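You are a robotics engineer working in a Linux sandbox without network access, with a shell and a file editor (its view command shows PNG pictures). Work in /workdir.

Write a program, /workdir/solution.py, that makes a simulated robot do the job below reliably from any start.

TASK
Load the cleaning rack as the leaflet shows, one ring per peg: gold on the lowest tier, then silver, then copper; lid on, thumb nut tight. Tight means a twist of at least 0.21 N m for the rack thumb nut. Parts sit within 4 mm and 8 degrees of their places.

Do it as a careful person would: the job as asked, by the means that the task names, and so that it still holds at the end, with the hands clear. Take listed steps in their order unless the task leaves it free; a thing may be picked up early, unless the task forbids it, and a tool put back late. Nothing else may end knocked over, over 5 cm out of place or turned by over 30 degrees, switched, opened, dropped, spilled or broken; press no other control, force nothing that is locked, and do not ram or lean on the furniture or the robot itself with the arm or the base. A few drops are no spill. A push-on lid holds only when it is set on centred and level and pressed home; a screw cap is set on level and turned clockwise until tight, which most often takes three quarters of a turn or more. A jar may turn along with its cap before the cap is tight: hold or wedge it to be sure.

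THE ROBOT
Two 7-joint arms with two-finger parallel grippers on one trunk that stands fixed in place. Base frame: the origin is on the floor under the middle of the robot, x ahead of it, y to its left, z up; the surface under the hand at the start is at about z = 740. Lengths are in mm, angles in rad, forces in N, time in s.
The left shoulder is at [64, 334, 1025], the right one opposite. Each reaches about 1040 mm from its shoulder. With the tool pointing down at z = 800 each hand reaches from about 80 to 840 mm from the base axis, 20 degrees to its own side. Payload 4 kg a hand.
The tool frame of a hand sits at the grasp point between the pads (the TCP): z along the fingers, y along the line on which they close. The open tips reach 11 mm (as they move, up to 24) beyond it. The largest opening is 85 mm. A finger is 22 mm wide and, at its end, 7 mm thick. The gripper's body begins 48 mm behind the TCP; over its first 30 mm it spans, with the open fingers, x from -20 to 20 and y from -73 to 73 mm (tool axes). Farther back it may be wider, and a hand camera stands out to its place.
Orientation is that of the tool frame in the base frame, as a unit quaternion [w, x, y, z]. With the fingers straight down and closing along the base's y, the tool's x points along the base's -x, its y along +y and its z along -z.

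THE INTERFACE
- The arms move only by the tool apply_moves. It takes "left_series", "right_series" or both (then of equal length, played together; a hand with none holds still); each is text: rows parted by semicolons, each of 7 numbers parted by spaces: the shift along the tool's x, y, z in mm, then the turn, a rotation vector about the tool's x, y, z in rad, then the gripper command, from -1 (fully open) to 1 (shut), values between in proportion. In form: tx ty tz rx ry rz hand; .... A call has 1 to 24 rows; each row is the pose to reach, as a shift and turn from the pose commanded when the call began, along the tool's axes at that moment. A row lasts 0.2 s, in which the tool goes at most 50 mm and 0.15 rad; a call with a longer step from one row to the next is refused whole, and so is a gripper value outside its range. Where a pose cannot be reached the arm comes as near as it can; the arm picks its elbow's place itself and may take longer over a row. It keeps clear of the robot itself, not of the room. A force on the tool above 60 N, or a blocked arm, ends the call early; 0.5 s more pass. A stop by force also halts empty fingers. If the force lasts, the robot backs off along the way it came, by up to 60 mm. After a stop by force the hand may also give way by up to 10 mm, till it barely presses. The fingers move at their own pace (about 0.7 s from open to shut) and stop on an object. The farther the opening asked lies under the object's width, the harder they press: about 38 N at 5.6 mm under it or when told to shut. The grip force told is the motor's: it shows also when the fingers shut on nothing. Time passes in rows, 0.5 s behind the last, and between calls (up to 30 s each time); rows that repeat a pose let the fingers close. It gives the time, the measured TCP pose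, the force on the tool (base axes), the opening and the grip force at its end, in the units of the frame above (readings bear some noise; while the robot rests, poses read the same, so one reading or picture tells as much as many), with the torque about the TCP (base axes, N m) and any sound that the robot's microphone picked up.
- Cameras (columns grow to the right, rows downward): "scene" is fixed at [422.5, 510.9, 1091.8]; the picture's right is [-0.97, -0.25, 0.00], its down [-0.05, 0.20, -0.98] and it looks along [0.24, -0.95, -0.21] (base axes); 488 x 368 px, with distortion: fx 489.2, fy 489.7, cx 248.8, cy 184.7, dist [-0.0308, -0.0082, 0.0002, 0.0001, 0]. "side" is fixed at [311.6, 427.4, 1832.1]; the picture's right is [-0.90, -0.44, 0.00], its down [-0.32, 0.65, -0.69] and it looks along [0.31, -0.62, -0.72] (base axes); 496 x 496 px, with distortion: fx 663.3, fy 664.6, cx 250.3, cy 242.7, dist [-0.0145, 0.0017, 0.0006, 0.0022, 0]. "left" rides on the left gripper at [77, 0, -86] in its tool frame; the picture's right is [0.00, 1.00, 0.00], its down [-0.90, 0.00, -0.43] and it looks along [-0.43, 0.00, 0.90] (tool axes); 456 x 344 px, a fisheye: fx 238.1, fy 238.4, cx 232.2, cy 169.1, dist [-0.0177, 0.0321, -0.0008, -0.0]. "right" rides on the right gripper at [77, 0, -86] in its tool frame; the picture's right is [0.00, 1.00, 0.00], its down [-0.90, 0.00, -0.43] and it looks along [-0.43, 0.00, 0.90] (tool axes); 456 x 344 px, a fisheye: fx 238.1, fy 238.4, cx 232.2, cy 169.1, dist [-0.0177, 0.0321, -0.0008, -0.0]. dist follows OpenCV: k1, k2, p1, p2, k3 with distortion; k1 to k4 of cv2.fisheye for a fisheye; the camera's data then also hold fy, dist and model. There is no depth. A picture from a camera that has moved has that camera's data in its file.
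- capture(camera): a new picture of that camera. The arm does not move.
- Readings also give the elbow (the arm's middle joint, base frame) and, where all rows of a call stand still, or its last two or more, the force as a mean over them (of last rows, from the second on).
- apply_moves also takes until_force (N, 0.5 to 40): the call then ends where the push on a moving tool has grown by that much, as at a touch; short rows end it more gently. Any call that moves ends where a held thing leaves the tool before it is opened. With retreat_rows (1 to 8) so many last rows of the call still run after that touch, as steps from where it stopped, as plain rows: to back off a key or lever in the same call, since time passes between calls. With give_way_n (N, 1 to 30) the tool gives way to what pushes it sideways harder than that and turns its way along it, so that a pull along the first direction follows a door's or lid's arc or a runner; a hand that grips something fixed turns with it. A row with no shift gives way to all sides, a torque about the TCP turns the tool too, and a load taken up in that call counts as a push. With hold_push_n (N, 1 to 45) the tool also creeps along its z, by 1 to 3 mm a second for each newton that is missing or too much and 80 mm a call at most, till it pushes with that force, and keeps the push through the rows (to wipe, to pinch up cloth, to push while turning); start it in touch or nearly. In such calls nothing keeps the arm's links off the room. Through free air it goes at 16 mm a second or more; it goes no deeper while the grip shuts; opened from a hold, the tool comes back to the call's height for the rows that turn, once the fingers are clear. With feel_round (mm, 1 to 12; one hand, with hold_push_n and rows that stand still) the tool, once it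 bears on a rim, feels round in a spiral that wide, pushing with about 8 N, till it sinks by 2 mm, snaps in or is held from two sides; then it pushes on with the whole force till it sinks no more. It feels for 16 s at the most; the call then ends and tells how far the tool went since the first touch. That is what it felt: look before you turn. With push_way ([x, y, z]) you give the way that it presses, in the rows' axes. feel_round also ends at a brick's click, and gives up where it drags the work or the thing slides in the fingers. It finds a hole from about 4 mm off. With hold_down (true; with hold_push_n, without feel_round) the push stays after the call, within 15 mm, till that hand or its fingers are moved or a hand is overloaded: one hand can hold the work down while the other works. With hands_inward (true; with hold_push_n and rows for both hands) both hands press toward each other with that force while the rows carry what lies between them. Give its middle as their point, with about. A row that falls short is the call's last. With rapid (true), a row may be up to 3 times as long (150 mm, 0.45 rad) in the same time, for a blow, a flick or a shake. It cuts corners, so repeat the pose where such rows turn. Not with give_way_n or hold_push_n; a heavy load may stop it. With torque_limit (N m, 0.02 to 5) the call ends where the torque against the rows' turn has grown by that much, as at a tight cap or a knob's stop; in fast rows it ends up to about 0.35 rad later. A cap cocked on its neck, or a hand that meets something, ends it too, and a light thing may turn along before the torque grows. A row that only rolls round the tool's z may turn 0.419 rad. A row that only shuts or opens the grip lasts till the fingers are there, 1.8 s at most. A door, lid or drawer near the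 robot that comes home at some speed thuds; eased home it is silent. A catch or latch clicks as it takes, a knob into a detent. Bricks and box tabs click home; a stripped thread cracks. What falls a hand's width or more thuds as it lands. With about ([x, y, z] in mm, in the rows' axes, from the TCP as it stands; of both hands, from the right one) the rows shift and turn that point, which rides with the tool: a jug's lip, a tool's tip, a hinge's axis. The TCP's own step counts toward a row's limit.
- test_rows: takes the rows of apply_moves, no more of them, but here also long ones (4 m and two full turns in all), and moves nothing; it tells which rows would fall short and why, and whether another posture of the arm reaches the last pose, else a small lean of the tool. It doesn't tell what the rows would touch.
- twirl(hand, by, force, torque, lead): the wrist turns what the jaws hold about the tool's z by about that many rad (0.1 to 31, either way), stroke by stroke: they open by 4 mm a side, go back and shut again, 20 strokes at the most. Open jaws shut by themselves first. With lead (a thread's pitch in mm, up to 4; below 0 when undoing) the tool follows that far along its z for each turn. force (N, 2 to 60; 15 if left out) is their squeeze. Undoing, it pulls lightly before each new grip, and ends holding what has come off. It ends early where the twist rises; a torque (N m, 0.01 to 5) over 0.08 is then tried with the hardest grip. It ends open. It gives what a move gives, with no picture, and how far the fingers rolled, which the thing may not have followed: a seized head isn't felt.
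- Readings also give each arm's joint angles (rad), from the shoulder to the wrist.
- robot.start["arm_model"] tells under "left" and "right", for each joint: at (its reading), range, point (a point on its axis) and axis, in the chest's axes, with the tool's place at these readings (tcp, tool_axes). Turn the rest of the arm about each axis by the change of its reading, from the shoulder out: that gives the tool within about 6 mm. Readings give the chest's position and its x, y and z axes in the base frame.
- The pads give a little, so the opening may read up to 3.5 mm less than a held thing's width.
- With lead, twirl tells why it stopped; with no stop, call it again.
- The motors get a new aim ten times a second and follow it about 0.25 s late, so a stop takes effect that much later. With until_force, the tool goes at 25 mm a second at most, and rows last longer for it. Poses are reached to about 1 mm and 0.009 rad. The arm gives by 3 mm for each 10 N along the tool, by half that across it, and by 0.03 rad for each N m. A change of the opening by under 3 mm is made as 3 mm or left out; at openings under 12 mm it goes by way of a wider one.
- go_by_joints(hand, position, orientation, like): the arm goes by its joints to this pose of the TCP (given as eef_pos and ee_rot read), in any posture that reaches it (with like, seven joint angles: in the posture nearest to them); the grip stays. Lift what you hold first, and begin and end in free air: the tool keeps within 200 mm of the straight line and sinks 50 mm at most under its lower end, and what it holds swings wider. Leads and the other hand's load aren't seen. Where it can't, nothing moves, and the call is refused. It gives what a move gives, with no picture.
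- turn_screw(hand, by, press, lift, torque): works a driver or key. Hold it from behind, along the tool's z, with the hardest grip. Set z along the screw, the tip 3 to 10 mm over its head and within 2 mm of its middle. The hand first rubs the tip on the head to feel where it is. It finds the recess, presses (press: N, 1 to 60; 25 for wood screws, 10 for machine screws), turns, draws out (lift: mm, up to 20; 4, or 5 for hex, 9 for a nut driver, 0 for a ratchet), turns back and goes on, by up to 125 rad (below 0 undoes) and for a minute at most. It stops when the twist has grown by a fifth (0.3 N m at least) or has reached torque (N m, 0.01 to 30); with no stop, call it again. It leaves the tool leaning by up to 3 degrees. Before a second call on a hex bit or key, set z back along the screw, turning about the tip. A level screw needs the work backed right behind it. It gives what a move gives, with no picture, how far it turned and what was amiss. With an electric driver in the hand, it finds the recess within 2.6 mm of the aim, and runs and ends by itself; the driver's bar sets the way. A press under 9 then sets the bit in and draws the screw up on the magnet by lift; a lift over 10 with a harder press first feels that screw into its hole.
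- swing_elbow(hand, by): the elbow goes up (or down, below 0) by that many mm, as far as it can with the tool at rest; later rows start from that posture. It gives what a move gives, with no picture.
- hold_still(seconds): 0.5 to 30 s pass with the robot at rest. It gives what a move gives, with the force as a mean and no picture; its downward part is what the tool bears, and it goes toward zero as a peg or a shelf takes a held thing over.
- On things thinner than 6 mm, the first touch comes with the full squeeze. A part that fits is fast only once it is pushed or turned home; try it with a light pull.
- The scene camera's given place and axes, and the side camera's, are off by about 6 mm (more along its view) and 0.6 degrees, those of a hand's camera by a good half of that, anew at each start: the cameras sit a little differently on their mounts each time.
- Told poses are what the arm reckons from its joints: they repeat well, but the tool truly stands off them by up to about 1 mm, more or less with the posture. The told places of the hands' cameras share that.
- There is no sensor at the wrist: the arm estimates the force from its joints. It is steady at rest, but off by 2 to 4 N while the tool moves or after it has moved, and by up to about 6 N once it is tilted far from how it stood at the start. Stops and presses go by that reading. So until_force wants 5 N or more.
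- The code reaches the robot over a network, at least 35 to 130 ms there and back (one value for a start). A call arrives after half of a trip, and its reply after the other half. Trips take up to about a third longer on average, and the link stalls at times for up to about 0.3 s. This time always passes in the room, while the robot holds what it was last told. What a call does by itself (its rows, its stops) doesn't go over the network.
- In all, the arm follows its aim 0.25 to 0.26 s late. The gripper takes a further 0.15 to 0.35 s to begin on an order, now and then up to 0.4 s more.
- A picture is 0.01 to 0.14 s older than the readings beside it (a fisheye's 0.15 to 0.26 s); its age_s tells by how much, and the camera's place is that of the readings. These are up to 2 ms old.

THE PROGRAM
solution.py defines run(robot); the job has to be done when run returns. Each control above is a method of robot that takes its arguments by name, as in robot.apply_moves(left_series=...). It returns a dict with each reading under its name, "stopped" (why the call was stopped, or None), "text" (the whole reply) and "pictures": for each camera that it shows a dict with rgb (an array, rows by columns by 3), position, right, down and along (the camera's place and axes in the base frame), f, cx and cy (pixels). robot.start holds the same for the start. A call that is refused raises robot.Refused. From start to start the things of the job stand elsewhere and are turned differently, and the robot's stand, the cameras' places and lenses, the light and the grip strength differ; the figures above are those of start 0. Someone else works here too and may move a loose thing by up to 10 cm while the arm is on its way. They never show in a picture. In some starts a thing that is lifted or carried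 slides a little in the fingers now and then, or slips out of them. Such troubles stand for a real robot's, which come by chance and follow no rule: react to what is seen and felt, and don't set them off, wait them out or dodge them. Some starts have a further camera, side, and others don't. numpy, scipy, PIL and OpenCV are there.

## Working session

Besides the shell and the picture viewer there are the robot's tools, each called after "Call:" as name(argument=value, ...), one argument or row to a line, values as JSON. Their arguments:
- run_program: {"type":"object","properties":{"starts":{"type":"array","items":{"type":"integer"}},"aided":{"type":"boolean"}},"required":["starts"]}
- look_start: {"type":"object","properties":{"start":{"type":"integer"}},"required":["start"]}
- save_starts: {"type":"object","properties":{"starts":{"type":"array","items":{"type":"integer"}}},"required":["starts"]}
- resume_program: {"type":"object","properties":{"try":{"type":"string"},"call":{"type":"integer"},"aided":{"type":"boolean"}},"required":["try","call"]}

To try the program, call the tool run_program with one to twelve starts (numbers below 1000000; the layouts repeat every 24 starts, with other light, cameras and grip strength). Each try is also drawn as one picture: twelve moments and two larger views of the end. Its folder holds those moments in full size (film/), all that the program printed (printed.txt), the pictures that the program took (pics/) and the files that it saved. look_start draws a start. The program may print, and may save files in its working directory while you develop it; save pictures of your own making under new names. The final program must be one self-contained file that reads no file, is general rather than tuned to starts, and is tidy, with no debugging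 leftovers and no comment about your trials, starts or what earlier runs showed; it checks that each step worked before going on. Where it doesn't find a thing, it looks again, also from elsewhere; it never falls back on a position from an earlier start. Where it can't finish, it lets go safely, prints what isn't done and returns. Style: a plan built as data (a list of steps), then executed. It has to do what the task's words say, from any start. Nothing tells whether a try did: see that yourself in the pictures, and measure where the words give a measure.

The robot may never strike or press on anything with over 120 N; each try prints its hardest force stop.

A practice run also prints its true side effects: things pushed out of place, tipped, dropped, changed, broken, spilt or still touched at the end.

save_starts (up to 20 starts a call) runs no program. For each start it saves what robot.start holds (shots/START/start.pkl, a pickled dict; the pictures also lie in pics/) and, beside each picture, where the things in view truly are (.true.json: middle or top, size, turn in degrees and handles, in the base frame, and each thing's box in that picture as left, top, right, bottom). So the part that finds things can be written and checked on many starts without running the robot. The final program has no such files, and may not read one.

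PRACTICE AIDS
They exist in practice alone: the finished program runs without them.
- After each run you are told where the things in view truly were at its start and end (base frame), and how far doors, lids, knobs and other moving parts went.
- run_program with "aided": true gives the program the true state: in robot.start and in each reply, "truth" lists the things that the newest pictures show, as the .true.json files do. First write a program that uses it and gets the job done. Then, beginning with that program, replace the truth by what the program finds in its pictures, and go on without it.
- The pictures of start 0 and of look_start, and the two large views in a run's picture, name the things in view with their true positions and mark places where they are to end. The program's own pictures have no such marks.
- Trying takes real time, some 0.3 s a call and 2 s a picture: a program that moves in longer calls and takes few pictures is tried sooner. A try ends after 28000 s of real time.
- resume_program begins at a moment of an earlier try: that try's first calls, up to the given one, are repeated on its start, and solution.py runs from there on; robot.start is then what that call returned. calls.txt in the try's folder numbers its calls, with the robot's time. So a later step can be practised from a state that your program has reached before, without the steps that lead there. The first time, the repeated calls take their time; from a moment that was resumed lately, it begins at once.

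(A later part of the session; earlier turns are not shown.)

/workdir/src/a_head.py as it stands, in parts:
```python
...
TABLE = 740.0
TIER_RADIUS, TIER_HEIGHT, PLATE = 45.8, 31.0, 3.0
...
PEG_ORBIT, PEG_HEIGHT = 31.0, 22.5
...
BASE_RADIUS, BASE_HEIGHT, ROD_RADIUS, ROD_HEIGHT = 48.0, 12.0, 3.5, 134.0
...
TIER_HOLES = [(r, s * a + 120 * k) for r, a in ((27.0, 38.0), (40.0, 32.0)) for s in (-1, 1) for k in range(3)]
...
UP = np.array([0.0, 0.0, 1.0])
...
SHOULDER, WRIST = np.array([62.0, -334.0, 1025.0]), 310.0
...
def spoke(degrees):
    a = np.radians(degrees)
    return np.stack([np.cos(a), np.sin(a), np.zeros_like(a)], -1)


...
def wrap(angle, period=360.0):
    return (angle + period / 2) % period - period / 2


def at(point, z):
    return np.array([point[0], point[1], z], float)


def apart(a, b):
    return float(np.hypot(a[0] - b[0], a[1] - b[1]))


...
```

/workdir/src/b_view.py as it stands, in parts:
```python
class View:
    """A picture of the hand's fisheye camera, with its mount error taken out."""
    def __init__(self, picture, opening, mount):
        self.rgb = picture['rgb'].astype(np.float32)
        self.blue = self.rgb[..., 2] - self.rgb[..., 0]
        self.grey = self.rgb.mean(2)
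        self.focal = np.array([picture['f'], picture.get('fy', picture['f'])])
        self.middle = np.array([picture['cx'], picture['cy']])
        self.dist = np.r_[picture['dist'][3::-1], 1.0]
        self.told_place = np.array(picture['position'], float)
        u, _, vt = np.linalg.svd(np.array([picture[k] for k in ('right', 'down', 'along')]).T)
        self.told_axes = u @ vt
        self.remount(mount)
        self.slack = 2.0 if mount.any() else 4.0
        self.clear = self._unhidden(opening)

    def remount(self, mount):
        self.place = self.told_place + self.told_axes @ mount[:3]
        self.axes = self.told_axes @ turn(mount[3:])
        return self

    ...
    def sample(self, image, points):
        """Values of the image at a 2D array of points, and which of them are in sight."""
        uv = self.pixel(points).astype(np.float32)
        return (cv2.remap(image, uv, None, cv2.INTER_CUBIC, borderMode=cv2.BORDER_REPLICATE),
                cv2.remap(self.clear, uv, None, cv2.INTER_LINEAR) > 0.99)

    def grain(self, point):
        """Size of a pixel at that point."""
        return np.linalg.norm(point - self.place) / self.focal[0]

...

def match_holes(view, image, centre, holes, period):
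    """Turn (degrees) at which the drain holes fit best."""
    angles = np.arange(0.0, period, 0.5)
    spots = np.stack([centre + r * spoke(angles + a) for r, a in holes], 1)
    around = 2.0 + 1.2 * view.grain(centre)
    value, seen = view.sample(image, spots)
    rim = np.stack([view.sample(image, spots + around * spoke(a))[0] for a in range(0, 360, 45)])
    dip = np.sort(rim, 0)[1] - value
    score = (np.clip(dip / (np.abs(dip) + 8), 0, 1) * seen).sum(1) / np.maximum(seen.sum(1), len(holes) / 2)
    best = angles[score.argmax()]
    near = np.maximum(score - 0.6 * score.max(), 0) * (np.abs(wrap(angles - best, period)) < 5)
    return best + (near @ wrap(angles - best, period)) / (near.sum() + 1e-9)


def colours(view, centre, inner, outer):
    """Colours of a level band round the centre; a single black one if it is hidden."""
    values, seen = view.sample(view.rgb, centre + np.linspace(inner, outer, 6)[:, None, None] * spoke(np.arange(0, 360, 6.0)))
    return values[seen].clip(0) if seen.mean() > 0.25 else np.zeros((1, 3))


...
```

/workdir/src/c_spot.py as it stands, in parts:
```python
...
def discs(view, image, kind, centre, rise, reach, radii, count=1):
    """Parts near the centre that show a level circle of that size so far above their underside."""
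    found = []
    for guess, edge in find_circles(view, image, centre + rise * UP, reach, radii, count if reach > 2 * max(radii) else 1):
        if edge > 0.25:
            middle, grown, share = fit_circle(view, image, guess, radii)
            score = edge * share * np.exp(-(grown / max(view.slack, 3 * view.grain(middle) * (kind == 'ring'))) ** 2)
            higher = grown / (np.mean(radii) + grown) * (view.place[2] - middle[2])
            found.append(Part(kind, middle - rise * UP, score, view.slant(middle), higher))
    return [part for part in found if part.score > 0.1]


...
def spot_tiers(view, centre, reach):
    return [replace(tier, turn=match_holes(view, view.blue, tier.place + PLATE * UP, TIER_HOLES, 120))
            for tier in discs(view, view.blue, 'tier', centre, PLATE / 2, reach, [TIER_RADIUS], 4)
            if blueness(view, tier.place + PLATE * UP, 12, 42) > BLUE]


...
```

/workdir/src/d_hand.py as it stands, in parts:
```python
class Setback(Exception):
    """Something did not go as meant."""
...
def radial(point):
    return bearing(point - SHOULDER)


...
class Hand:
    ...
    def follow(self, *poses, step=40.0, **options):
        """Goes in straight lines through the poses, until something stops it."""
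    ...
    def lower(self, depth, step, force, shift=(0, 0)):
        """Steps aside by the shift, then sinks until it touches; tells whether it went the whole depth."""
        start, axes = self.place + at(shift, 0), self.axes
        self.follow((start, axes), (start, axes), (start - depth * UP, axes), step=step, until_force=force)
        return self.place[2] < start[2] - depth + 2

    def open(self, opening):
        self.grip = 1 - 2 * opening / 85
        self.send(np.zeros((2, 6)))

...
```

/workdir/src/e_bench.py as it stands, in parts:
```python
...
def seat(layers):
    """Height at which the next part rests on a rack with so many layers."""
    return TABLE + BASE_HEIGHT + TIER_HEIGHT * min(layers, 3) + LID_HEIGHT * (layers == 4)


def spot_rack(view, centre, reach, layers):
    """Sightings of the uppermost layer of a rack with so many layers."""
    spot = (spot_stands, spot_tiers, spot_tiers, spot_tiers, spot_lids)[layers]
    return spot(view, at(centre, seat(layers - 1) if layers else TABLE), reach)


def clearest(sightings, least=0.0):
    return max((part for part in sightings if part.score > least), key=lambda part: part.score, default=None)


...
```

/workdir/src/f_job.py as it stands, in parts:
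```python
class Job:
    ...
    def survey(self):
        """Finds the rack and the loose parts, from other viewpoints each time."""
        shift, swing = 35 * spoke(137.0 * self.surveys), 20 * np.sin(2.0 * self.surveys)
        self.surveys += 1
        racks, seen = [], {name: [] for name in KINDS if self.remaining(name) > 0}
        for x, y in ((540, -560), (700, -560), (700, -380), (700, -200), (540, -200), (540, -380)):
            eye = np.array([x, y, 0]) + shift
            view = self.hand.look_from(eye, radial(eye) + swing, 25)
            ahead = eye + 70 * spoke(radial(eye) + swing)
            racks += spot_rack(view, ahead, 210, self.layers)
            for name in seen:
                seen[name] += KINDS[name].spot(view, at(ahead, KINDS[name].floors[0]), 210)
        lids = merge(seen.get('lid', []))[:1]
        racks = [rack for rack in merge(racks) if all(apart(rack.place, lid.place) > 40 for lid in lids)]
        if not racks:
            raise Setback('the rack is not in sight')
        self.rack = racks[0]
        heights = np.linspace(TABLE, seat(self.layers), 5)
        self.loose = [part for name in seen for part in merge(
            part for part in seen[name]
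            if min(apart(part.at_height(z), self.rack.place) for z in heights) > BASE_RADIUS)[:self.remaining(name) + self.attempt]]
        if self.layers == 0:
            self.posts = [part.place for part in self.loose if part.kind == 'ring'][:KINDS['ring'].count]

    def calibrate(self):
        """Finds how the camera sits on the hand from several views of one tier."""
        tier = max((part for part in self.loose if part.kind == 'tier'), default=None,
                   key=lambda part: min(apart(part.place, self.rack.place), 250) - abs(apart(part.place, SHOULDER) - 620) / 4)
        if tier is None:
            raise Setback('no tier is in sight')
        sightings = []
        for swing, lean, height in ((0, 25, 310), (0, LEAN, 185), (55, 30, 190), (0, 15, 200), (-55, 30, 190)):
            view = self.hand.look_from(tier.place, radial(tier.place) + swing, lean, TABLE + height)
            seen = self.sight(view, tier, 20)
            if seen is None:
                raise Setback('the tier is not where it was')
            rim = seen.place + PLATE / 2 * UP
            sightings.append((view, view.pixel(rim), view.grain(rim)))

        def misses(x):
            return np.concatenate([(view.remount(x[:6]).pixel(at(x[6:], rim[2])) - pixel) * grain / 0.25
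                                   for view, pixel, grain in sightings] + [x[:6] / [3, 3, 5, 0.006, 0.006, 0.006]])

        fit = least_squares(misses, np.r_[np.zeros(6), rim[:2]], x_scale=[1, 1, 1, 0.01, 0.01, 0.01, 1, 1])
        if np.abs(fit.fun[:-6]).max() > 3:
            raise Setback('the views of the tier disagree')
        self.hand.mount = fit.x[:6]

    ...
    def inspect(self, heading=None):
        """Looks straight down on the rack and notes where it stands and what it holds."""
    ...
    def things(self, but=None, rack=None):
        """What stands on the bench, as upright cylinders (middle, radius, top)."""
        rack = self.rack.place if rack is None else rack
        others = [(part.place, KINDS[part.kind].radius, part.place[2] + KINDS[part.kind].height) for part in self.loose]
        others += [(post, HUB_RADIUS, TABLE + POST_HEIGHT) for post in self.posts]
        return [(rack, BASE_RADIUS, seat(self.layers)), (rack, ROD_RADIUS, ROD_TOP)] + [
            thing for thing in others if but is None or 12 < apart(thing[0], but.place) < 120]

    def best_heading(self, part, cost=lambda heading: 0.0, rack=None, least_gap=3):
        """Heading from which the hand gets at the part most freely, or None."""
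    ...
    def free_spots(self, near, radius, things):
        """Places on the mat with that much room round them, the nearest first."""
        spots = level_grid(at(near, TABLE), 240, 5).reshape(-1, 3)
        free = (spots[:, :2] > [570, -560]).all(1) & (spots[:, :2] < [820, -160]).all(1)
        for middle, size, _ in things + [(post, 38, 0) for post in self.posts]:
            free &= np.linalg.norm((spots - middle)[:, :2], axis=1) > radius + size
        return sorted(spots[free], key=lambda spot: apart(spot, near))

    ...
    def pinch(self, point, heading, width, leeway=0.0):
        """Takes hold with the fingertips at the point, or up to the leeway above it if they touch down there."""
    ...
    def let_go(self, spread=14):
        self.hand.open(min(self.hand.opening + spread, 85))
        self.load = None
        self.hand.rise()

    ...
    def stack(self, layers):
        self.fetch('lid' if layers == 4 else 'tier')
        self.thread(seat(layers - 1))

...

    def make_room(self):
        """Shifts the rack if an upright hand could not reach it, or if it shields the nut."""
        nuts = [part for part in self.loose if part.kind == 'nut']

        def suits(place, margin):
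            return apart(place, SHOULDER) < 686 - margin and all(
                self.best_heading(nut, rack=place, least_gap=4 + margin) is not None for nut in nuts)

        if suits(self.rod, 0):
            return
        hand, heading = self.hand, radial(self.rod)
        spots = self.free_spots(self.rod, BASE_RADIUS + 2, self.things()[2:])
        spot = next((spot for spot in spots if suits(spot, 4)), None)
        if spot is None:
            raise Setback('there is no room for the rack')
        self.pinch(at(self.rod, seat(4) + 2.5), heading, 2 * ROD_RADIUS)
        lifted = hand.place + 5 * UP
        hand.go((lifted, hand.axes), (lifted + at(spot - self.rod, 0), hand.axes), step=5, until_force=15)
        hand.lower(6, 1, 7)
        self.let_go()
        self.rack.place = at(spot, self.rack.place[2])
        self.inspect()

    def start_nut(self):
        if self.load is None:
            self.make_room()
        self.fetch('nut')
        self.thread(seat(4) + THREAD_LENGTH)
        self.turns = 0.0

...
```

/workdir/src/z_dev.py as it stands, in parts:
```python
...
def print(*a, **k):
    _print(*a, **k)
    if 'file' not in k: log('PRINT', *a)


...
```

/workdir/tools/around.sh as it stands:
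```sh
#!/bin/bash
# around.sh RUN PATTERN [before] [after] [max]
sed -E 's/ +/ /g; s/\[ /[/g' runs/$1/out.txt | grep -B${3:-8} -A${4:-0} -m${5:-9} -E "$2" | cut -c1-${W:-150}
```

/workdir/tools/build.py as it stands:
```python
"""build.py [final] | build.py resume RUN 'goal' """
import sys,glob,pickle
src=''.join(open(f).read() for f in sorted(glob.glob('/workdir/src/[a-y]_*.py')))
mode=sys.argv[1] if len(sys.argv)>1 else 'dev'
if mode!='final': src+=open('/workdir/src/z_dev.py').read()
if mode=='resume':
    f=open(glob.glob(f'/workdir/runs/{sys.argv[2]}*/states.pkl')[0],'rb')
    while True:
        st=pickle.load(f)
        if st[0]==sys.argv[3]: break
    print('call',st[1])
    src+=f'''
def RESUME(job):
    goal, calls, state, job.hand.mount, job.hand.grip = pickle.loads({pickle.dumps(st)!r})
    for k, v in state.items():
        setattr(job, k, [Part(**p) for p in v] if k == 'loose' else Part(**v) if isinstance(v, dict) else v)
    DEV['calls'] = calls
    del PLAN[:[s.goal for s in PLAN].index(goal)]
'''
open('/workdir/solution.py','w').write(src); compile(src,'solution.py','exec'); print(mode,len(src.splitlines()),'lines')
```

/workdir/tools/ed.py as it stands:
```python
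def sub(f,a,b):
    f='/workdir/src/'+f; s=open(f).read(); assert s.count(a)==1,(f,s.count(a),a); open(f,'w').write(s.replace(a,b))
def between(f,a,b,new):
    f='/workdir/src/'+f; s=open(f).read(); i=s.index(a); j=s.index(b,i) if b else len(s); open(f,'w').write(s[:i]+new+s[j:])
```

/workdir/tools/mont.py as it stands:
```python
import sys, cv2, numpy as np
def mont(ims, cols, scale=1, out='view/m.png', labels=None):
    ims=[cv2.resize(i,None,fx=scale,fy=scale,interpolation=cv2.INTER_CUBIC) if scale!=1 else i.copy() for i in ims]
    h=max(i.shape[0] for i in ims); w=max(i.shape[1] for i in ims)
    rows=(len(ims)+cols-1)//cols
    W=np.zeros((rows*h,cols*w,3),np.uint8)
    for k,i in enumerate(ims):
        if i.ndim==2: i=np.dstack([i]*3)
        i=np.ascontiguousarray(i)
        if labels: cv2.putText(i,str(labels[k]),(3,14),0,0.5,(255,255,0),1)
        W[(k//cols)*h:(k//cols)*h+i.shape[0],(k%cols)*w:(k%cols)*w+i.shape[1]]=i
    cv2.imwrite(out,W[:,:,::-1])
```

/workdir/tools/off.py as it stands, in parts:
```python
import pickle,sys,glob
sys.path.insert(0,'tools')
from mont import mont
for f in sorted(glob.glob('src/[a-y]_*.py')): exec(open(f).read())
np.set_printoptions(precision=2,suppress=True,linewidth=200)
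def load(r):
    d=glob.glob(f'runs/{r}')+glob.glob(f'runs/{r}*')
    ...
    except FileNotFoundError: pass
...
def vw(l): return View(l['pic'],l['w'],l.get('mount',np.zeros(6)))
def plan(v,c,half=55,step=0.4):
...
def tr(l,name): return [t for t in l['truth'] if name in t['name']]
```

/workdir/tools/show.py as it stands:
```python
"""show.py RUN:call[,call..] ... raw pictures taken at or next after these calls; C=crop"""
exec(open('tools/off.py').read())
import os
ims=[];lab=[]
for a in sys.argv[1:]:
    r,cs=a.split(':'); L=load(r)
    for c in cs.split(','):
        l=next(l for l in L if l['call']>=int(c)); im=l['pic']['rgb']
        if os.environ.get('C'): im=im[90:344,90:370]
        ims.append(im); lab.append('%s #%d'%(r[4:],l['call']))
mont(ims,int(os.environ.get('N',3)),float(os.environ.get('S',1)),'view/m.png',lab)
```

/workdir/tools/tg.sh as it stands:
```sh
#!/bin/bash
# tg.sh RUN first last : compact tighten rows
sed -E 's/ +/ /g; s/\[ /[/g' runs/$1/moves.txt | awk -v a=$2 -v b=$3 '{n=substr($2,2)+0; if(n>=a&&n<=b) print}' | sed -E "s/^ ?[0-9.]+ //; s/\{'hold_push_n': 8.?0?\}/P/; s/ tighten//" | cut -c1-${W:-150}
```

```bash
cd /workdir; tools/around.sh 028_start23 "tier 2 in line" 0 14 1 | cut -c1-150;  tools/around.sh 028_start14 "thumb nut on the rod" 0 12 1; C=1 N=4 python3 tools/show.py 028_start22:18,22,26,30 028_start23:226,236 028_start14:365; python3 - <<'E'
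exec(open('/workdir/tools/off.py').read())
for l in load('028_start23'):
    if 200<l['call']<262: print(l['call'],l['tag'],[(round(t['foot_top_z'][0]),t['yaw']%120) for t in tr(l,'peg tier') if abs(t['centre'][1]+344)<10], [t['yaw'] for t in tr(l,'stand')])
E
```

```text
 449 #226 == tier 2 in line
 459 #230 lower [0.5 -0.2] 19.48 True z 825.10
 460 #231 pinch 16.00
 471 #236 inspect L 2 tier[780.8 -345.5 783. ] 0.87 h0.3 t100 e[1.8 -0.5 0. ] rod [-0.1 -0.9] e [1.7 -1.4] free 3 nut False
 471 #236 turn_top
 480 #240 lower [-0.4 -0.5] 19.88 True z 824.80
 482 #241 pinch 16.00
 500 #246 unwind [-4. 16. -1. 103. -2. 37. 4.]
 502 #248 inspect L 2 tier[780.7 -345.2 783. ] 0.84 h-0.4 t24 e[1.7 -0.2 0. ] rod [-0.2 -0.6] e [1.5 -0.7] free 0 nut False
 502 #248 turn_top
 502 #248 == tier 3 on the rod
 504 #250 sight tier[554.2 -505.5 740. ] 0.81 h-3.8 t49 e[2.2 -0.5 0. ]
 512 #253 sight tier[554. -505.9 740. ] 0.62 h0.3 t49 e[2. -0.9 0. ]
 512 #253 pinpoint tier[554. -505.9 740. ] 1.58 h-1.5 t49 e[2. -0.9 0. ] swing 19.94
 516 #255 lower [0.1 -0.3] 31.78 True z 779.60
 709 #351 == thumb nut on the rod
 717 #355 lower [0.6 0. ] 20.34 True z 890.00
 718 #356 pinch 7.60
 722 #358 lower 6 False z 895.80
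 731 #365 inspect L 4 lid[766.6 -342.3 845. ] 0.81 h-0.4 t0 e[0.6 -1.3 0. ] rod [0.2 0.2] e [0.7 -0.1] free 0 nut False
 731 #365 make_room
 733 #367 sight nut[539.2 -225.8 748. ] 0.91 h2.7 t0 e[-1.8 -0.8 8. ]
 741 #370 sight nut[541.9 -224.9 740. ] 0.65 h0.9 t0 e[0.9 0.1 0. ]
 741 #370 pinpoint nut[541.9 -224.9 740. ] 0.99 h6.1 t0 e[0.9 0.1 0. ] swing 0.10
 745 #372 lower [3.6 0.4] 31.85 True z 770.30
 747 #373 pinch 30.00
 750 #376 inspect L 4 lid[766.6 -342. 845. ] 0.79 h-0.6 t0 e[0.6 -1. 0. ] rod [0.1 0. ] e [0.7 0. ] free 0 nut False
 752 #378 regard nut[765.2 -341.7 914.5] 0.99 h6.1 t1 e[1.2 -0.7 0.5] hold [-14.3 0. 27.5] tilt 0
207 inspect [(783, 85.0), (752, 95.0)] [-87.0]
209 pinpoint [(783, 85.0), (752, 95.0)] [-87.0]
212 pinpoint [(783, 85.0), (752, 95.0)] [-87.0]
218 inspect [(783, 85.0), (752, 95.0)] [-87.0]
221 regard [(783, 85.0), (752, 95.0)] [-87.0]
226 inspect [(783, 85.0), (752, 95.0)] [-87.0]
236 inspect [(783, 92.0), (752, 95.0)] [-87.0]
248 inspect [(783, 114.0), (752, 95.0)] [-87.0]
250 pinpoint [(783, 114.0), (752, 95.0)] [-87.0]
253 pinpoint [(783, 114.0), (752, 95.0)] [-87.0]
259 inspect [(783, 114.0), (752, 95.0)] [-87.0]
261 regard [(904, 114.0), (783, 114.0), (752, 95.0)] [-87.0]
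```

View /workdir/view/m.png

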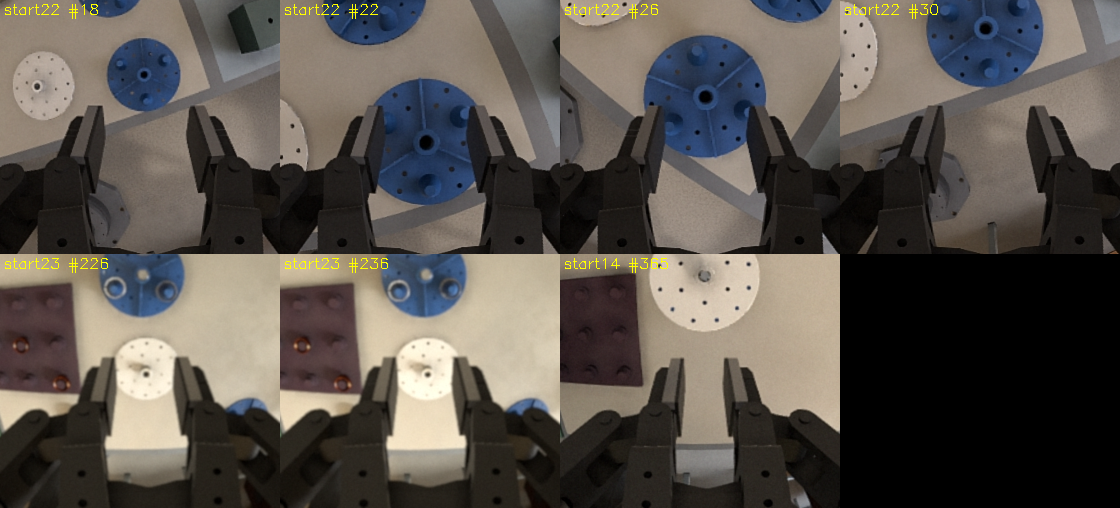

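```bash
cd /workdir; W=210 tools/tg.sh 028_start14 355 361; cat > tools/t20.py <<'E'
exec(open('tools/off.py').read())
ims=[];lab=[]
for r,c in [('028_start23',226),('028_start23',236),('028_start23',70),('028_start22',18),('028_start2',200),('028_start12',290),('021_start15',200),('028_start20',120)]:
    l=next(l for l in load(r) if l['call']>=c and (l['tag']=='inspect' or r=='028_start22')); v=vw(l)
    s=tr(l,'stand'); T=tr(l,'peg tier')
    t=max(T,key=lambda t:t['foot_top_z'][0]*(t['foot_top_z'][0]<830)-0.01*t['centre'][0])
    p=plan(v,at(t['centre'],t['foot_top_z'][0]+3),52,0.4); ims.append(p); lab.append('%s %d y%d'%(r[9:],l['call'],t['yaw']%120))
mont(ims,4,1,'view/m.png',lab)
E
python3 tools/t20.py
```

```text
#355 pinch n 7 [760.3 -341.9 890. ] h -0 l 40 q [-1 41 0 93 -2 7 2] f [-1.5 3.7 -1.1] mz -0.45 w 21.3 0.2 {'until_force': 10} 
#356 pinch n 2 [760.2 -342.2 890. ] h -0 l 40 q [-1 41 0 93 -2 7 2] f [-0.7 3.1 -1.3] mz -0.45 w 7.6 25.6 
#357 make_room n 7 [736.3 -342.1 896.3] h -0 l 40 q [-1 38 0 98 -2 4 2] f [3.9 2.8 -3.4] mz -0.55 w 7.6 25.7 {'until_force': 15} 
#358 make_room n 8 [738.3 -341.8 895.8] h -0 l 41 q [-1 38 0 98 -2 3 2] f [2.8 3.1 3.3] mz -0.41 w 7.6 26.0 {'until_force': 7} 
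#359 make_room n 2 [738.6 -341.9 895.9] h -0 l 41 q [-1 38 0 98 -2 3 2] f [-1.3 3.8 -0.7] mz -0.49 w 21.3 0.1 
#360 make_room n 3 [736.2 -342.1 938.3] h -0 l 40 q [-1 34 0 96 -2 10 2] f [-2.3 3.3 -1.1] mz -0.52 w 21.3 0.1 
#361 make_room n 2 [738.6 -341.9 945. ] h -0 l 40 q [-1 33 0 95 -2 12 2] f [-1.2 2.4 -1.8] mz -0.32 w 21.3 0.0 
```

View /workdir/view/m.png

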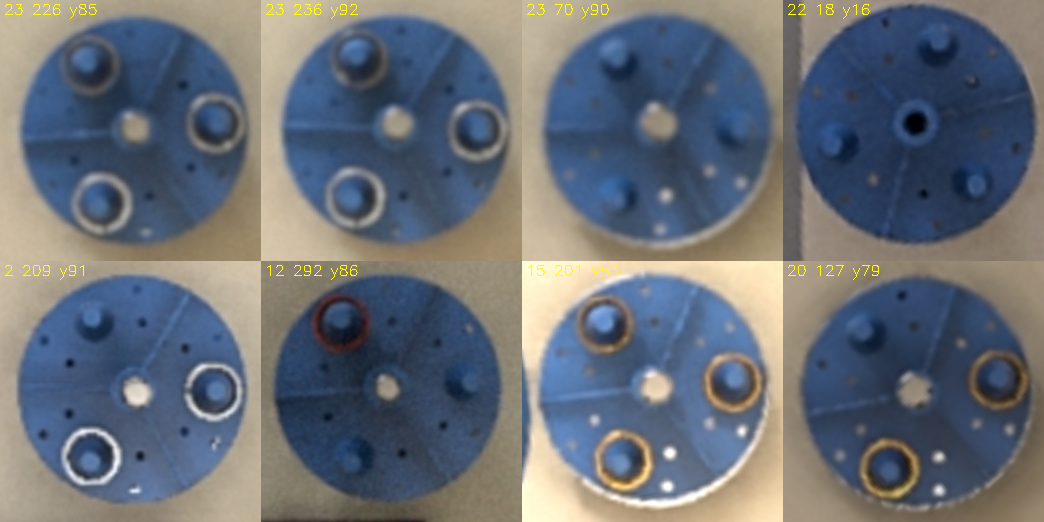

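```bash
cd /workdir; for r in 18 20 23; do grep -B1 -A1 "make_room n.*until_force': 15" runs/028_start$r/moves.txt | sed -E 's/ +/ /g; s/\[ /[/g; s/q \[[^]]*\]//' | cut -c1-140; done; python3 - <<'E'
exec(open('/workdir/tools/ed.py').read())
between('f_job.py','    def make_room(','    def start_nut','''    def suits(self, place, margin=0):
        """Whether an upright hand reaches a rack at that place, and the rack does not shield the nut."""
        return apart(place, SHOULDER) < 686 - margin and all(
            self.best_heading(nut, rack=place, least_gap=4 + margin) is not None for nut in self.loose if nut.kind == 'nut')

    def make_room(self):
        """Carries the rack by its rod to the nearest place that suits."""
        if self.suits(self.rod):
            return
        hand, spots = self.hand, self.free_spots(self.rod, BASE_RADIUS + 2, self.things()[2:])
        spot = next((spot for spot in spots if self.suits(spot, 5)), None)
        if spot is None:
            raise Setback('there is no room for the rack')
        self.pinch(at(self.rod, seat(4) + 2), radial(self.rod), 2 * ROD_RADIUS)
        lifted = hand.place + 14 * UP
        hand.follow((lifted, hand.axes), (lifted, hand.axes), (lifted + at(spot - self.rod, 0), hand.axes), step=5)
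        hand.lower(15, 2, 7)
        self.let_go()
        self.rack.place = at(spot, self.rack.place[2])
        self.inspect()
        if not self.suits(self.rod):
            raise Setback('the rack did not come along')

''')
sub('f_job.py','''        self.surveys += 1
''','''        self.surveys += 1
''')
sub('f_job.py','''            racks += spot_rack(view, ahead, 210, self.layers)
''','''            if not view.mount.any():
                self.gauge(view, ahead)
            racks += spot_rack(view, ahead, 210, self.layers)
''')
sub('f_job.py','''    def calibrate(self):''','''    def gauge(self, view, centre):
        """Finds how far along its view the camera sits, from the apparent size of a tier."""
        tier = clearest([tier for z in range(-20, 21, 5) for tier in spot_tiers(view, at(centre, TABLE + z), 160)], 0.5)
        if tier is not None:
            self.hand.mount = np.array([0, 0, tier.place[2] + tier.higher - TABLE, 0, 0, 0])
            view.remount(self.hand.mount)

    def calibrate(self):''')
sub('f_job.py','''+ [x[:6] / [3, 3, 5, 0.006, 0.006, 0.006]])''','''+ [(x[:6] - self.hand.mount) / spread])''')
sub('f_job.py','''        fit = least_squares(misses, np.r_[np.zeros(6), rim[:2]],''','''        spread = [3, 3, 3, 0.006, 0.006, 0.006]
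        fit = least_squares(misses, np.r_[self.hand.mount, rim[:2]],''')
sub('b_view.py','''        self.slack = 2.0 if mount.any() else 4.0
''','')
sub('b_view.py','''        self.place = self.told_place + self.told_axes @ mount[:3]
''','''        self.mount, self.place = mount, self.told_place + self.told_axes @ mount[:3]
''')
sub('c_spot.py','max(view.slack, 3','max(2.0, 3')
E
python3 tools/build.py resume 028_start14 'thumb nut on the rod'; grep -h calibrate runs/02[0-8]*/out.txt | grep -v "==\|PRINT" | sed -E 's/ +/ /g' | cut -d' ' -f4- | tr '\n' ';' | cut -c1-1800
```

```text
 655.4 #341 pinch n 2 [761.8 -440.2 890.1] h 0 l 40  f [-2.4 0.2 -1.2] mz 0.52 w 7.7 38.8 
 658.5 #342 make_room n 9 [727.3 -442. 895.9] h 1 l 40  f [-2.4 -0.2 -7.5] mz 0.14 w 7.7 38.2 {'until_force': 15} 
 660.7 #343 make_room n 8 [727.8 -441.9 891.4] h 1 l 40  f [-2.7 0.8 -3.2] mz 0.25 w 7.7 39.3 {'until_force': 7} 
 653.2 #340 pinch n 2 [765. -444.6 890.3] h 0 l 40  f [-0.3 -0.7 1.8] mz -0.19 w 7.6 40.0 
 655.8 #341 make_room n 10 [726.1 -442.7 894.6] h 0 l 40  f [2.3 0.8 -6. ] mz -0.32 w 7.6 40.0 {'until_force': 15} 
 658.0 #342 make_room n 8 [725.9 -442.7 890.9] h 0 l 40  f [2.5 -1.4 -1.3] mz 0.02 w 7.6 39.7 {'until_force': 7} 
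 754.1 #385 pinch n 2 [773.3 -344.2 891. ] h 0 l 40  f [0.9 1.2 0.6] mz -0.26 w 7.6 34.9 
 756.7 #386 make_room n 10 [733.8 -343.8 895.6] h 0 l 40  f [1.8 3.8 -8.9] mz -0.15 w 7.6 35.2 {'until_force': 15} 
 758.9 #387 make_room n 8 [734.7 -343.3 891.5] h -0 l 40  f [1.6 2.8 -3.8] mz 0.04 w 7.6 34.6 {'until_force': 7} 
call 351
resume 1110 lines
calibrate [ 1.4 -1.2 4.2] [-2.4 2.1 2.9];calibrate [ 3.3 -1.2 -2.2] [-3.7 6. -3. ];calibrate [ 2.7 -1.4 -2.1] [-2.3 5.4 -0.9];calibrate [-2.7 -0. -8.3] [-2.3 0.1 -4.7];calibrate [-3.4 2.1 -1. ] [-8.9 1.8 0.3];calibrate [-0.8 2.1 -4.6] [-0.4 0.6 0.4];calibrate [0.4 2.6 0. ] [0.5 0.2 0.5];calibrate [-0.7 -1.2 -0.1] [-2.5 3.3 0.6];calibrate [ 2.6 1.8 -3.3] [-8.5 2.1 0.8];calibrate [-1.4 2. 0.2] [-12. 0.4 -1.9];calibrate [ 2.7 -1.1 -2.3] [-2.6 4.6 -0.1];calibrate [ 0.3 -1.5 5.7] [-2.8 4. -0.5];calibrate [-2.6 -0.1 -2.5] [1. 8.6 0.7];calibrate [1.6 1.5 1.1] [-4.6 2.6 -1.2];calibrate [ 0. 3.1 -0.2] [ 4.4 2.2 -0.8];calibrate [ 0.8 -0.5 -3.5] [-2.8 2.4 0.9];calibrate [2. 2.4 4.2] [ 2.9 -3.5 -2.7];calibrate [-0. -3.4 -0.2] [-4.7 1.1 0.9];calibrate [ 0.8 -1.6 5.8] [-4.1 2.4 0.1];calibrate [ 0.5 0.4 -2.7] [-4.8 0.4 -0.4];calibrate [-0.6 0.9 3.4] [ 1. 2. -0.8];calibrate [0.3 4.5 0.5] [-3.9 8.5 -3.6];calibrate [-0.2 -0.1 4.2] [-2.7 -2. -0.7];calibrate [-0.7 0.4 2.9] [ 2.2 10.9 3.6];calibrate [2. 2.5 1.8] [-0.4 1.9 -0.5];calibrate [-0.6 -2.3 0.4] [-9.4 1.3 -0.6];calibrate [-1.9 1.2 3.7] [-1.9 6.2 2. ];
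```

Call:
resume_program(
  try="028_start14",
  call=351,
  aided=true,
)

```text
start 14: the program ran to its end; ended at 951 s after 119 calls; force stops 0; side effects: none; picture: runs/029_start14/film.png
truly, at the start (base frame, mm): cleaning rack stand middle [765.0, -343.0, 807.0], turned -118.0 degrees; peg tier middle [564.0, -518.0, 756.0], turned -84.0 degrees; plain gold ring middle [640.0, -128.0, 760.0], turned -90.0 degrees; plain gold ring middle [695.0, -232.0, 760.0], turned -90.0 degrees; plain gold ring middle [750.0, -180.0, 760.0], turned -90.0 degrees; peg tier middle [698.0, -538.0, 756.0], turned -65.0 degrees; plain silver ring middle [640.0, -180.0, 760.0], turned -90.0 degrees; plain silver ring middle [695.0, -128.0, 760.0], turned -90.0 degrees; plain silver ring middle [750.0, -232.0, 760.0], turned -90.0 degrees; peg tier middle [820.0, -504.0, 756.0], turned -34.0 degrees; plain copper ring middle [640.0, -232.0, 760.0], turned -90.0 degrees; plain copper ring middle [695.0, -180.0, 760.0], turned -90.0 degrees; plain copper ring middle [750.0, -128.0, 760.0], turned -90.0 degrees; rack lid middle [553.0, -347.0, 749.0], turned -39.0 degrees; rack thumb nut middle [541.0, -225.0, 749.0], turned 82.0 degrees; rouge bar middle [585.0, -15.0, 767.0], turned -96.0 degrees
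truly, at the end (base frame, mm): cleaning rack stand middle [744.0, -342.0, 807.0], turned -116.0 degrees; peg tier middle [745.0, -343.0, 829.0], turned 88.0 degrees; plain gold ring middle [731.0, -371.0, 759.0], turned -72.0 degrees; plain gold ring middle [776.0, -342.0, 759.0], turned 46.0 degrees; plain gold ring middle [727.0, -316.0, 759.0], turned 166.0 degrees; peg tier middle [745.0, -343.0, 798.0], turned 92.0 degrees; plain silver ring middle [730.0, -369.0, 790.0], turned -73.0 degrees; plain silver ring middle [776.0, -342.0, 790.0], turned 45.0 degrees; plain silver ring middle [728.0, -317.0, 790.0], turned -127.0 degrees; peg tier middle [744.0, -342.0, 767.0], turned 93.0 degrees; plain copper ring middle [730.0, -316.0, 821.0], turned -171.0 degrees; plain copper ring middle [776.0, -345.0, 821.0], turned 63.0 degrees; plain copper ring middle [729.0, -369.0, 821.0], turned -52.0 degrees; rack lid middle [744.0, -343.0, 853.0], turned -32.0 degrees; rack thumb nut middle [744.0, -342.0, 871.0], turned 43.0 degrees; transformer cover middle [565.0, -670.0, 766.0], turned -90.0 degrees
The rack is loaded and the nut took 0.33 N m.
```

```bash
cd /workdir; cat > tools/t21.py <<'E'
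"""dataset of tier sightings"""
exec(open('tools/off.py').read())
from multiprocessing import Pool
def work(r):
    out=[]
    for l in load(r):
        if l['tag'] not in('inspect','regard','pinpoint') or not l['mount'].any(): continue
        v=vw(l); T=tr(l,'peg tier'); cover=T+tr(l,'rack lid')
        for t in T:
            c=at(t['centre'],t['foot_top_z'][0])
            if apart(c,v.place)>75 or t['tilt']>3: continue
            if any(o is not t and apart(o['centre'],c)<40 and o['centre'][2]>t['centre'][2] for o in cover): continue
            s=clearest(discs(v,v.blue,'tier',c,PLATE/2,8,[TIER_RADIUS]),0.25)
            if s: out.append((r,l['call'],l['tag'],l['pic'],l['w'],l['mount'],s.place,(t['yaw']+30)%120))
    return out
runs=[d[5:] for d in sorted(glob.glob('runs/02[0128]_*')) if d[5:] not in('022_start1','022_start21','022_start2','022_start10')]
with Pool(8) as p: D=sum(p.map(work,runs),[])
pickle.dump(D,open('/tmp/tiers.pkl','wb')); print(len(D))
E
nproc; python3 tools/t21.py; cat > tools/t22.py <<'E'
exec(open('tools/off.py').read())
from multiprocessing import Pool
D=pickle.load(open('/tmp/tiers.pkl','rb'))
angles=np.arange(0,120,0.5)
def cues(d):
    v=View(d[3],d[4],d[5]); c=d[6]+PLATE*UP; g=v.grain(c)
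    spots = np.stack([c + r * spoke(angles + a) for r, a in TIER_HOLES], 1)
    around = 2.0 + 1.2 * g
    value, seen = v.sample(v.blue, spots)
    rim = np.stack([v.sample(v.blue, spots + around * spoke(a))[0] for a in range(0, 360, 45)])
    dip = np.sort(rim, 0)[1] - value
    holes = (np.clip(dip / (np.abs(dip) + 8), 0, 1) * seen).sum(1) / np.maximum(seen.sum(1), 6)
    # ribs
    out=[holes]
    for h in (0,2):
        A=angles[:,None]+np.repeat([60,180,300],12)[None]; R=np.tile(np.linspace(14,42,12),3)[None,:,None]
        pts=c+h*UP+R*spoke(A); side=(1.2+1.2*g)*spoke(A+90)
        (m,s0),(a,s1),(b,s2)=(v.sample(v.grey,pts+k*side) for k in(0,1,-1))
        ok=s0&s1&s2; e=m-np.maximum(a,b)
        out.append((np.clip(e/(np.abs(e)+3),0,1)*ok).sum(1)/np.maximum(ok.sum(1),18))
    # pegs: lighter tip in darker flank
    P=c+PEG_ORBIT*spoke(angles[:,None]+np.array([0,120,240])[None])
    tip,s=v.sample(v.grey,P+(PEG_HEIGHT-PLATE)*UP)
    fl=np.stack([v.sample(v.grey,P+6*UP+6.5*spoke(a))[0] for a in range(0,360,30)])
    e=tip-np.median(fl,0)
    out.append((e/(np.abs(e)+8)*s).sum(1)/np.maximum(s.sum(1),2))
    return np.array(out)
with Pool(8) as p: C=np.array(p.map(cues,D))
pickle.dump(C,open('/tmp/cues.pkl','wb'))
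T=np.array([d[7] for d in D]); tag=np.array([d[2] for d in D])
for name,w in dict(holes=[1,0,0,0],rib0=[0,1,0,0],rib2=[0,0,1,0],peg=[0,0,0,1],hr=[1,1,0,0],hp=[1,0,0,.5],hrp=[1,1,0,.5],hr2p=[1,0,1,.5],hrp3=[1,.5,0,.3]).items():
    S=np.tensordot(C,w,([1],[0])); best=angles[S.argmax(1)]; e=wrap(best-T,120)
    marg=np.array([s[np.abs(wrap(angles-t,120))<3].max()-s[np.abs(wrap(angles-t,120))>9].max() for s,t in zip(S,T)])
    print(name,'bad',(np.abs(e)>5).sum(),'sd %.2f'%e[np.abs(e)<5].std(),'margin',np.percentile(marg,[0,0.3,1,5,50]))
E
python3 tools/t22.py
```

```text
2
986
holes bad 2 sd 0.43 margin [-0.03  0.02  0.07  0.14  0.38]
rib0 bad 84 sd 0.70 margin [-0.42 -0.4  -0.3  -0.11  0.29]
rib2 bad 77 sd 0.64 margin [-0.45 -0.37 -0.31 -0.09  0.3 ]
peg bad 181 sd 2.23 margin [-0.39 -0.36 -0.33 -0.25  0.23]
hr bad 0 sd 0.51 margin [0.08 0.11 0.17 0.32 0.74]
hp bad 0 sd 0.45 margin [0.03 0.15 0.21 0.32 0.55]
hrp bad 1 sd 0.51 margin [-0.03  0.16  0.22  0.39  0.96]
hr2p bad 0 sd 0.49 margin [0.06 0.18 0.23 0.4  0.96]
hrp3 bad 0 sd 0.45 margin [0.11 0.2  0.24 0.37 0.71]
```

```bash
cd /workdir; python3 - <<'E'
exec(open('/workdir/tools/ed.py').read())
between('b_view.py','def match_holes','def colours','''def standing_out(view, image, spots, surroundings, rank):
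    """For each row of spots, the share that is brighter than the surrounding point of that rank."""
    value, seen = view.sample(image, spots)
    lead = (value - np.sort([view.sample(image, points)[0] for points in surroundings], 0)[rank]).clip(0)
    return (lead / (lead + 6) * seen).sum(1) / np.maximum(seen.sum(1), seen.shape[1] / 2)


def peg_bearing(view, centre):
    """Bearing of a peg on the tier's plate, by its drain holes, its ribs and its pegs' light tips."""
    angles, thirds, blur = np.arange(0.0, 120.0, 0.5), np.array([0, 120, 240]), 1.2 * view.grain(centre)
    ways = spoke(np.arange(0, 360, 45))
    holes = np.stack([centre + radius * spoke(angles + angle) for radius, angle in TIER_HOLES], 1)
    pegs = centre + PEG_ORBIT * spoke(angles[:, None] + thirds)
    along = angles[:, None] + np.repeat(thirds + 60, 12)
    ribs = centre + UP + np.tile(np.linspace(14, 42, 12), 3)[:, None] * spoke(along)
    score = (standing_out(view, -view.blue, holes, [holes + (2 + blur) * way for way in ways], -2)
             + 0.7 * standing_out(view, view.grey, ribs, [ribs + (1.2 + blur) * spoke(along + a) for a in (-90, 90)], -1)
             + 0.3 * standing_out(view, view.grey, pegs + (PEG_HEIGHT - PLATE) * UP, [pegs + 6 * (UP + way) for way in ways], 4))
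    offsets = wrap(angles - angles[score.argmax()], 120)
    near = np.maximum(score - 0.7 * score.max(), 0) * (np.abs(offsets) < 4)
    return angles[score.argmax()] + near @ offsets / (near.sum() + 1e-9)


''')
sub('c_spot.py','match_holes(view, view.blue, tier.place + PLATE * UP, TIER_HOLES, 120)','peg_bearing(view, tier.place + PLATE * UP)')
E
cat > tools/t23.py <<'E'
exec(open('tools/off.py').read())
from multiprocessing import Pool
D=pickle.load(open('/tmp/tiers.pkl','rb'))
def f(d): return wrap(peg_bearing(View(d[3],d[4],d[5]),d[6]+PLATE*UP)-d[7],120)
with Pool(2) as p: e=np.array(p.map(f,D))
print(e.mean(),e.std(),np.sort(np.abs(e))[-8:])
E
python3 tools/t23.py
```

```text
-0.016109947728550254 0.3566124564226434 [0.91 0.92 0.92 0.92 0.95 0.96 1.01 1.02]
```

```bash
cd /workdir; W=200 tools/around.sh 022_start1 "NOTE" 3 2 2; n=$(grep -m1 "NOTE" runs/022_start1/out.txt | awk '{print substr($2,2)}'); W=260 tools/tg.sh 022_start1 $((n-8)) $((n+2)) | sed -E 's/q \[[^]]*\]//'; cat tools/t16.py; python3 tools/t16.py $(ls runs | grep ^028) 2>&1 | cut -c1-250
```

```text
#1 make_ready n 1 [407.8 -411.7 1088.3] h -167 l 0  f [-0.1 -0.1 0.8] mz -0.03 w 85.1 0.1 
#2 make_ready n 1 [579.8 -349.7 999.5] h 1 l 40  f [-1.2 0.8 0.6] mz 0.0 w 85.1 0.0 {'hand': 'right'} 
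"""true in-hand pose at each look with a load"""
exec(open('tools/off.py').read())
for r in sorted(sum((glob.glob('runs/'+a+'*') for a in sys.argv[1:]),[])):
    out=[];last=None
    for l in load(r[5:]):
        if l['w']>33 or not l['truth']: last=None; continue
        t=min(l['truth'],key=lambda t:np.linalg.norm(np.array(t['centre'])-l['p']-l['R']@[-12,0,22]))
        q=l['R'].T@(np.array(t['centre'])-l['p'])
        if np.linalg.norm(q-[-12,0,22])>25 or 'stand' in t['name'] or l['tag']=='pinpoint': last=None; continue
        k=t['name'].split()[-1]; lean=np.degrees(np.arccos(-l['R'][2,2])); tilt=abs(t['tilt']-abs(40-lean))
        ref={'tier':[-9.5,0,22.5],'ring':[-9,0,22],'lid':[-9.5,0,22],'nut':[-7,0,22]}[k]
        if last is None: last=np.array(ref,float)
        if np.linalg.norm((q-last)[[0,2]])>3.2 or tilt>5: out.append('#%d %s %s %s tilt%d w%.1f'%(l['call'],l['tag'],k,(q-ref).round(1),tilt,l['w']))
        last=q
    print(r[5:],' | '.join(out))
028_start10 
028_start12 
028_start14 
028_start16 #78 inspect ring [-2.4  0.8  3.5] tilt1 w22.0 | #247 regard tier [-2.6 -0.5  3.5] tilt0 w15.9
028_start18 
028_start19 
028_start2 #58 inspect tier [-3.4 -0.6  4.7] tilt4 w15.8
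028_start20 
028_start20 
028_start22 
028_start22 
028_start23 #402 inspect nut [-2.1  0.2 -2.5] tilt0 w30.4
028_start23 #402 inspect nut [-2.1  0.2 -2.5] tilt0 w30.4
```

```bash
cd /workdir; cat runs/022_start1/printed.txt | cut -c1-160 | head -8; W=170 tools/around.sh 022_start1 "PRINT" 9 0 1; n=$(grep -m1 "PRINT" runs/022_start1/out.txt | awk '{print substr($2,2)}'); W=260 tools/tg.sh 022_start1 $((n-9)) $((n+1)) | sed -E 's/q \[[^]]*\]//'; python3 tools/t16.py 021_start1 021_start21 022_start1 022_start21 | cut -c1-700 | sort -u
```

```text
silver ring 1 on its peg: not yet (stopped in row 8 (right hand): the held thing left the tool; the commanded pose is now the measured one)
silver ring 3 on its peg: not yet (no silver ring can be taken)
silver ring 3 on its peg: not yet (no silver ring can be taken)
silver ring 3 on its peg: not yet (no silver ring can be taken)
silver ring 3 on its peg: not yet (no silver ring can be taken)
silver ring 3 on its peg: not yet (no silver ring can be taken)
silver ring 3 on its peg: not yet (no silver ring can be taken)
Not done: silver ring 3 on its peg, tier 3 on the rod, copper ring 1 on its peg, copper ring 2 on its peg, copper ring 3 on its peg, lid on, thumb nut on the ro
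 296 #147 thread
 304 #150 inspect L 2 tier[731.4 -422.3 783. ] 0.93 h-0.8 t112 e[0.4 0.7 0. ] rod [0.2 -0.7] e [0.6 1. ] free 3 nut False
 304 #150 == silver ring 1 on its peg
 306 #152 sight silver[749.9 -331.4 756. ] 0.75 h-1.5 t0 e[-0.1 0.6 0. ]
 315 #155 sight silver[750.3 -330.9 756. ] 0.92 h2.0 t0 e[0.3 1.1 0. ]
 315 #155 pinpoint silver[750.3 -330.9 756. ] 0.95 h0.3 t0 e[0.3 1.1 0. ] swing -70.04
 318 #157 lower [0.5 -0. ] 31.76 True z 782.40
 320 #158 pinch 22.10
 326 #161 inspect L 2 tier[731.3 -422.8 783. ] 0.95 h-0.5 t112 e[0.3 0.2 0. ] rod [-0.2 -0.8] e [0.1 0.4] free 3 nut False
 333 #163 PRINT silver ring 1 on its peg: not yet (stopped in row 8 (right hand): the held thing left the tool; the commanded pose is now the measured one)
#154 pinpoint n 10 [747.2 -324.3 814.2] h -71 l 40  f [-1.2 0.6 1.4] mz 0.31 w 36.5 0.0 {'until_force': 12} 
#156 pinch n 2 [747.3 -324.2 814.4] h -71 l 40  f [-1.3 0.7 1.5] mz 0.32 w 36.5 0.0 
#157 pinch n 9 [748. -324.5 782.4] h -71 l 40  f [-0.9 1.3 2.8] mz 0.37 w 35.8 0.1 {'until_force': 10} 
#158 pinch n 2 [747.9 -324.5 782.5] h -71 l 40  f [-1.1 1.3 3. ] mz 0.38 w 22.1 29.8 
#159 load_peg n 6 [747.7 -324.5 945.8] h -71 l 40  f [-1. 0.6 1.6] mz 0.23 w 22.1 29.9 
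#160 inspect n 19 [695.1 -466.9 944.2] h 63 l 12  f [0.2 0.1 1.4] mz 0.01 w 22.1 29.9 
#162 load_peg n 6 [708. -452.9 946.1] h 62 l 40  f [-0.7 0. 0.2] mz -0.35 w 22.1 30.1 
#163 load_peg n 9 [708. -452.5 839.6] h 62 l 40  f [-0.4 -1.1 0.6] mz 0.0 w 0.0 22.5 {'until_force': 12} stopped in row 8 (right hand): the held thing left the tool; the commanded pose is now the measured one ['stopped in row 8 (righ
#164 recover n 2 [708. -452.4 839.6] h 62 l 40  f [-0.4 -0.9 0.8] mz -0.02 w 9.9 0.2 
021_start1 #143 inspect tier [-3.4  0.1  5.5] tilt0 w16.0 | #154 survey tier [-6.   0.2 10. ] tilt1 w16.0 | #340 carry ring [-3.8 -0.1  0.8] tilt0 w22.1
021_start13 #379 inspect nut [-3.3  0.1  0.3] tilt0 w30.5
021_start15 #520 inspect nut [-3.2  0.3 -3.3] tilt0 w29.9
021_start17 
021_start21 #173 inspect tier [-5.1 -0.1  6.4] tilt0 w15.9 | #430 carry ring [-2.6  0.7  1.1] tilt0 w22.0
022_start1 #52 inspect tier [-2.1 -0.3  3.7] tilt0 w16.3 | #161 inspect ring [-0.3  0.4  3.8] tilt2 w22.1
022_start10 
022_start11 
022_start21 
```

```bash
cd /workdir; python3 - <<'E'
exec(open('/workdir/tools/off.py').read())
L=load('028_start2')
c=[l for l in L if l['tag']=='pinpoint' and l['p'][2]<830 and l['w']<38 and l['w']>34]
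ims=[c[4]['pic']['rgb'][60:300,90:370],c[7]['pic']['rgb'][60:300,90:370]]
s=cv2.imread('start0/pics/000_scene.png')
import json
mont(ims,2,2,'view/m.png',['a','b'])
print([ (t['name'],t['centre'],t['size'],t['foot_top_z']) for t in L[0]['truth']][:30] if 0 else {t['name']:(t['size'],t['foot_top_z']) for l in L[:6] for t in l['truth']})
E
```

```text
{'cleaning rack stand': ([96.0, 96.0, 134.0], [740.0, 874.0]), 'peg tier': ([91.0, 91.0, 31.0], [740.0, 771.0]), 'plain gold ring': ([22.0, 22.0, 8.0], [756.0, 764.0]), 'plain silver ring': ([22.0, 22.0, 8.0], [756.0, 764.0]), 'plain copper ring': ([22.0, 22.0, 8.0], [756.0, 764.0]), 'rack lid': ([91.0, 91.0, 17.0], [740.0, 757.0]), 'rack thumb nut': ([30.0, 30.0, 18.0], [740.0, 758.0]), 'transformer cover': ([56.0, 56.0, 53.0], [740.0, 793.0]), 'capacitor': ([25.0, 25.0, 58.0], [762.0, 820.0]), 'rack leaflet': ([420.0, 193.0, 265.0], [740.0, 1005.0]), 'ring brush': ([18.0, 18.0, 78.0], [740.0, 818.0]), 'rouge bar': ([22.0, 40.0, 55.0], [740.0, 795.0])}
```

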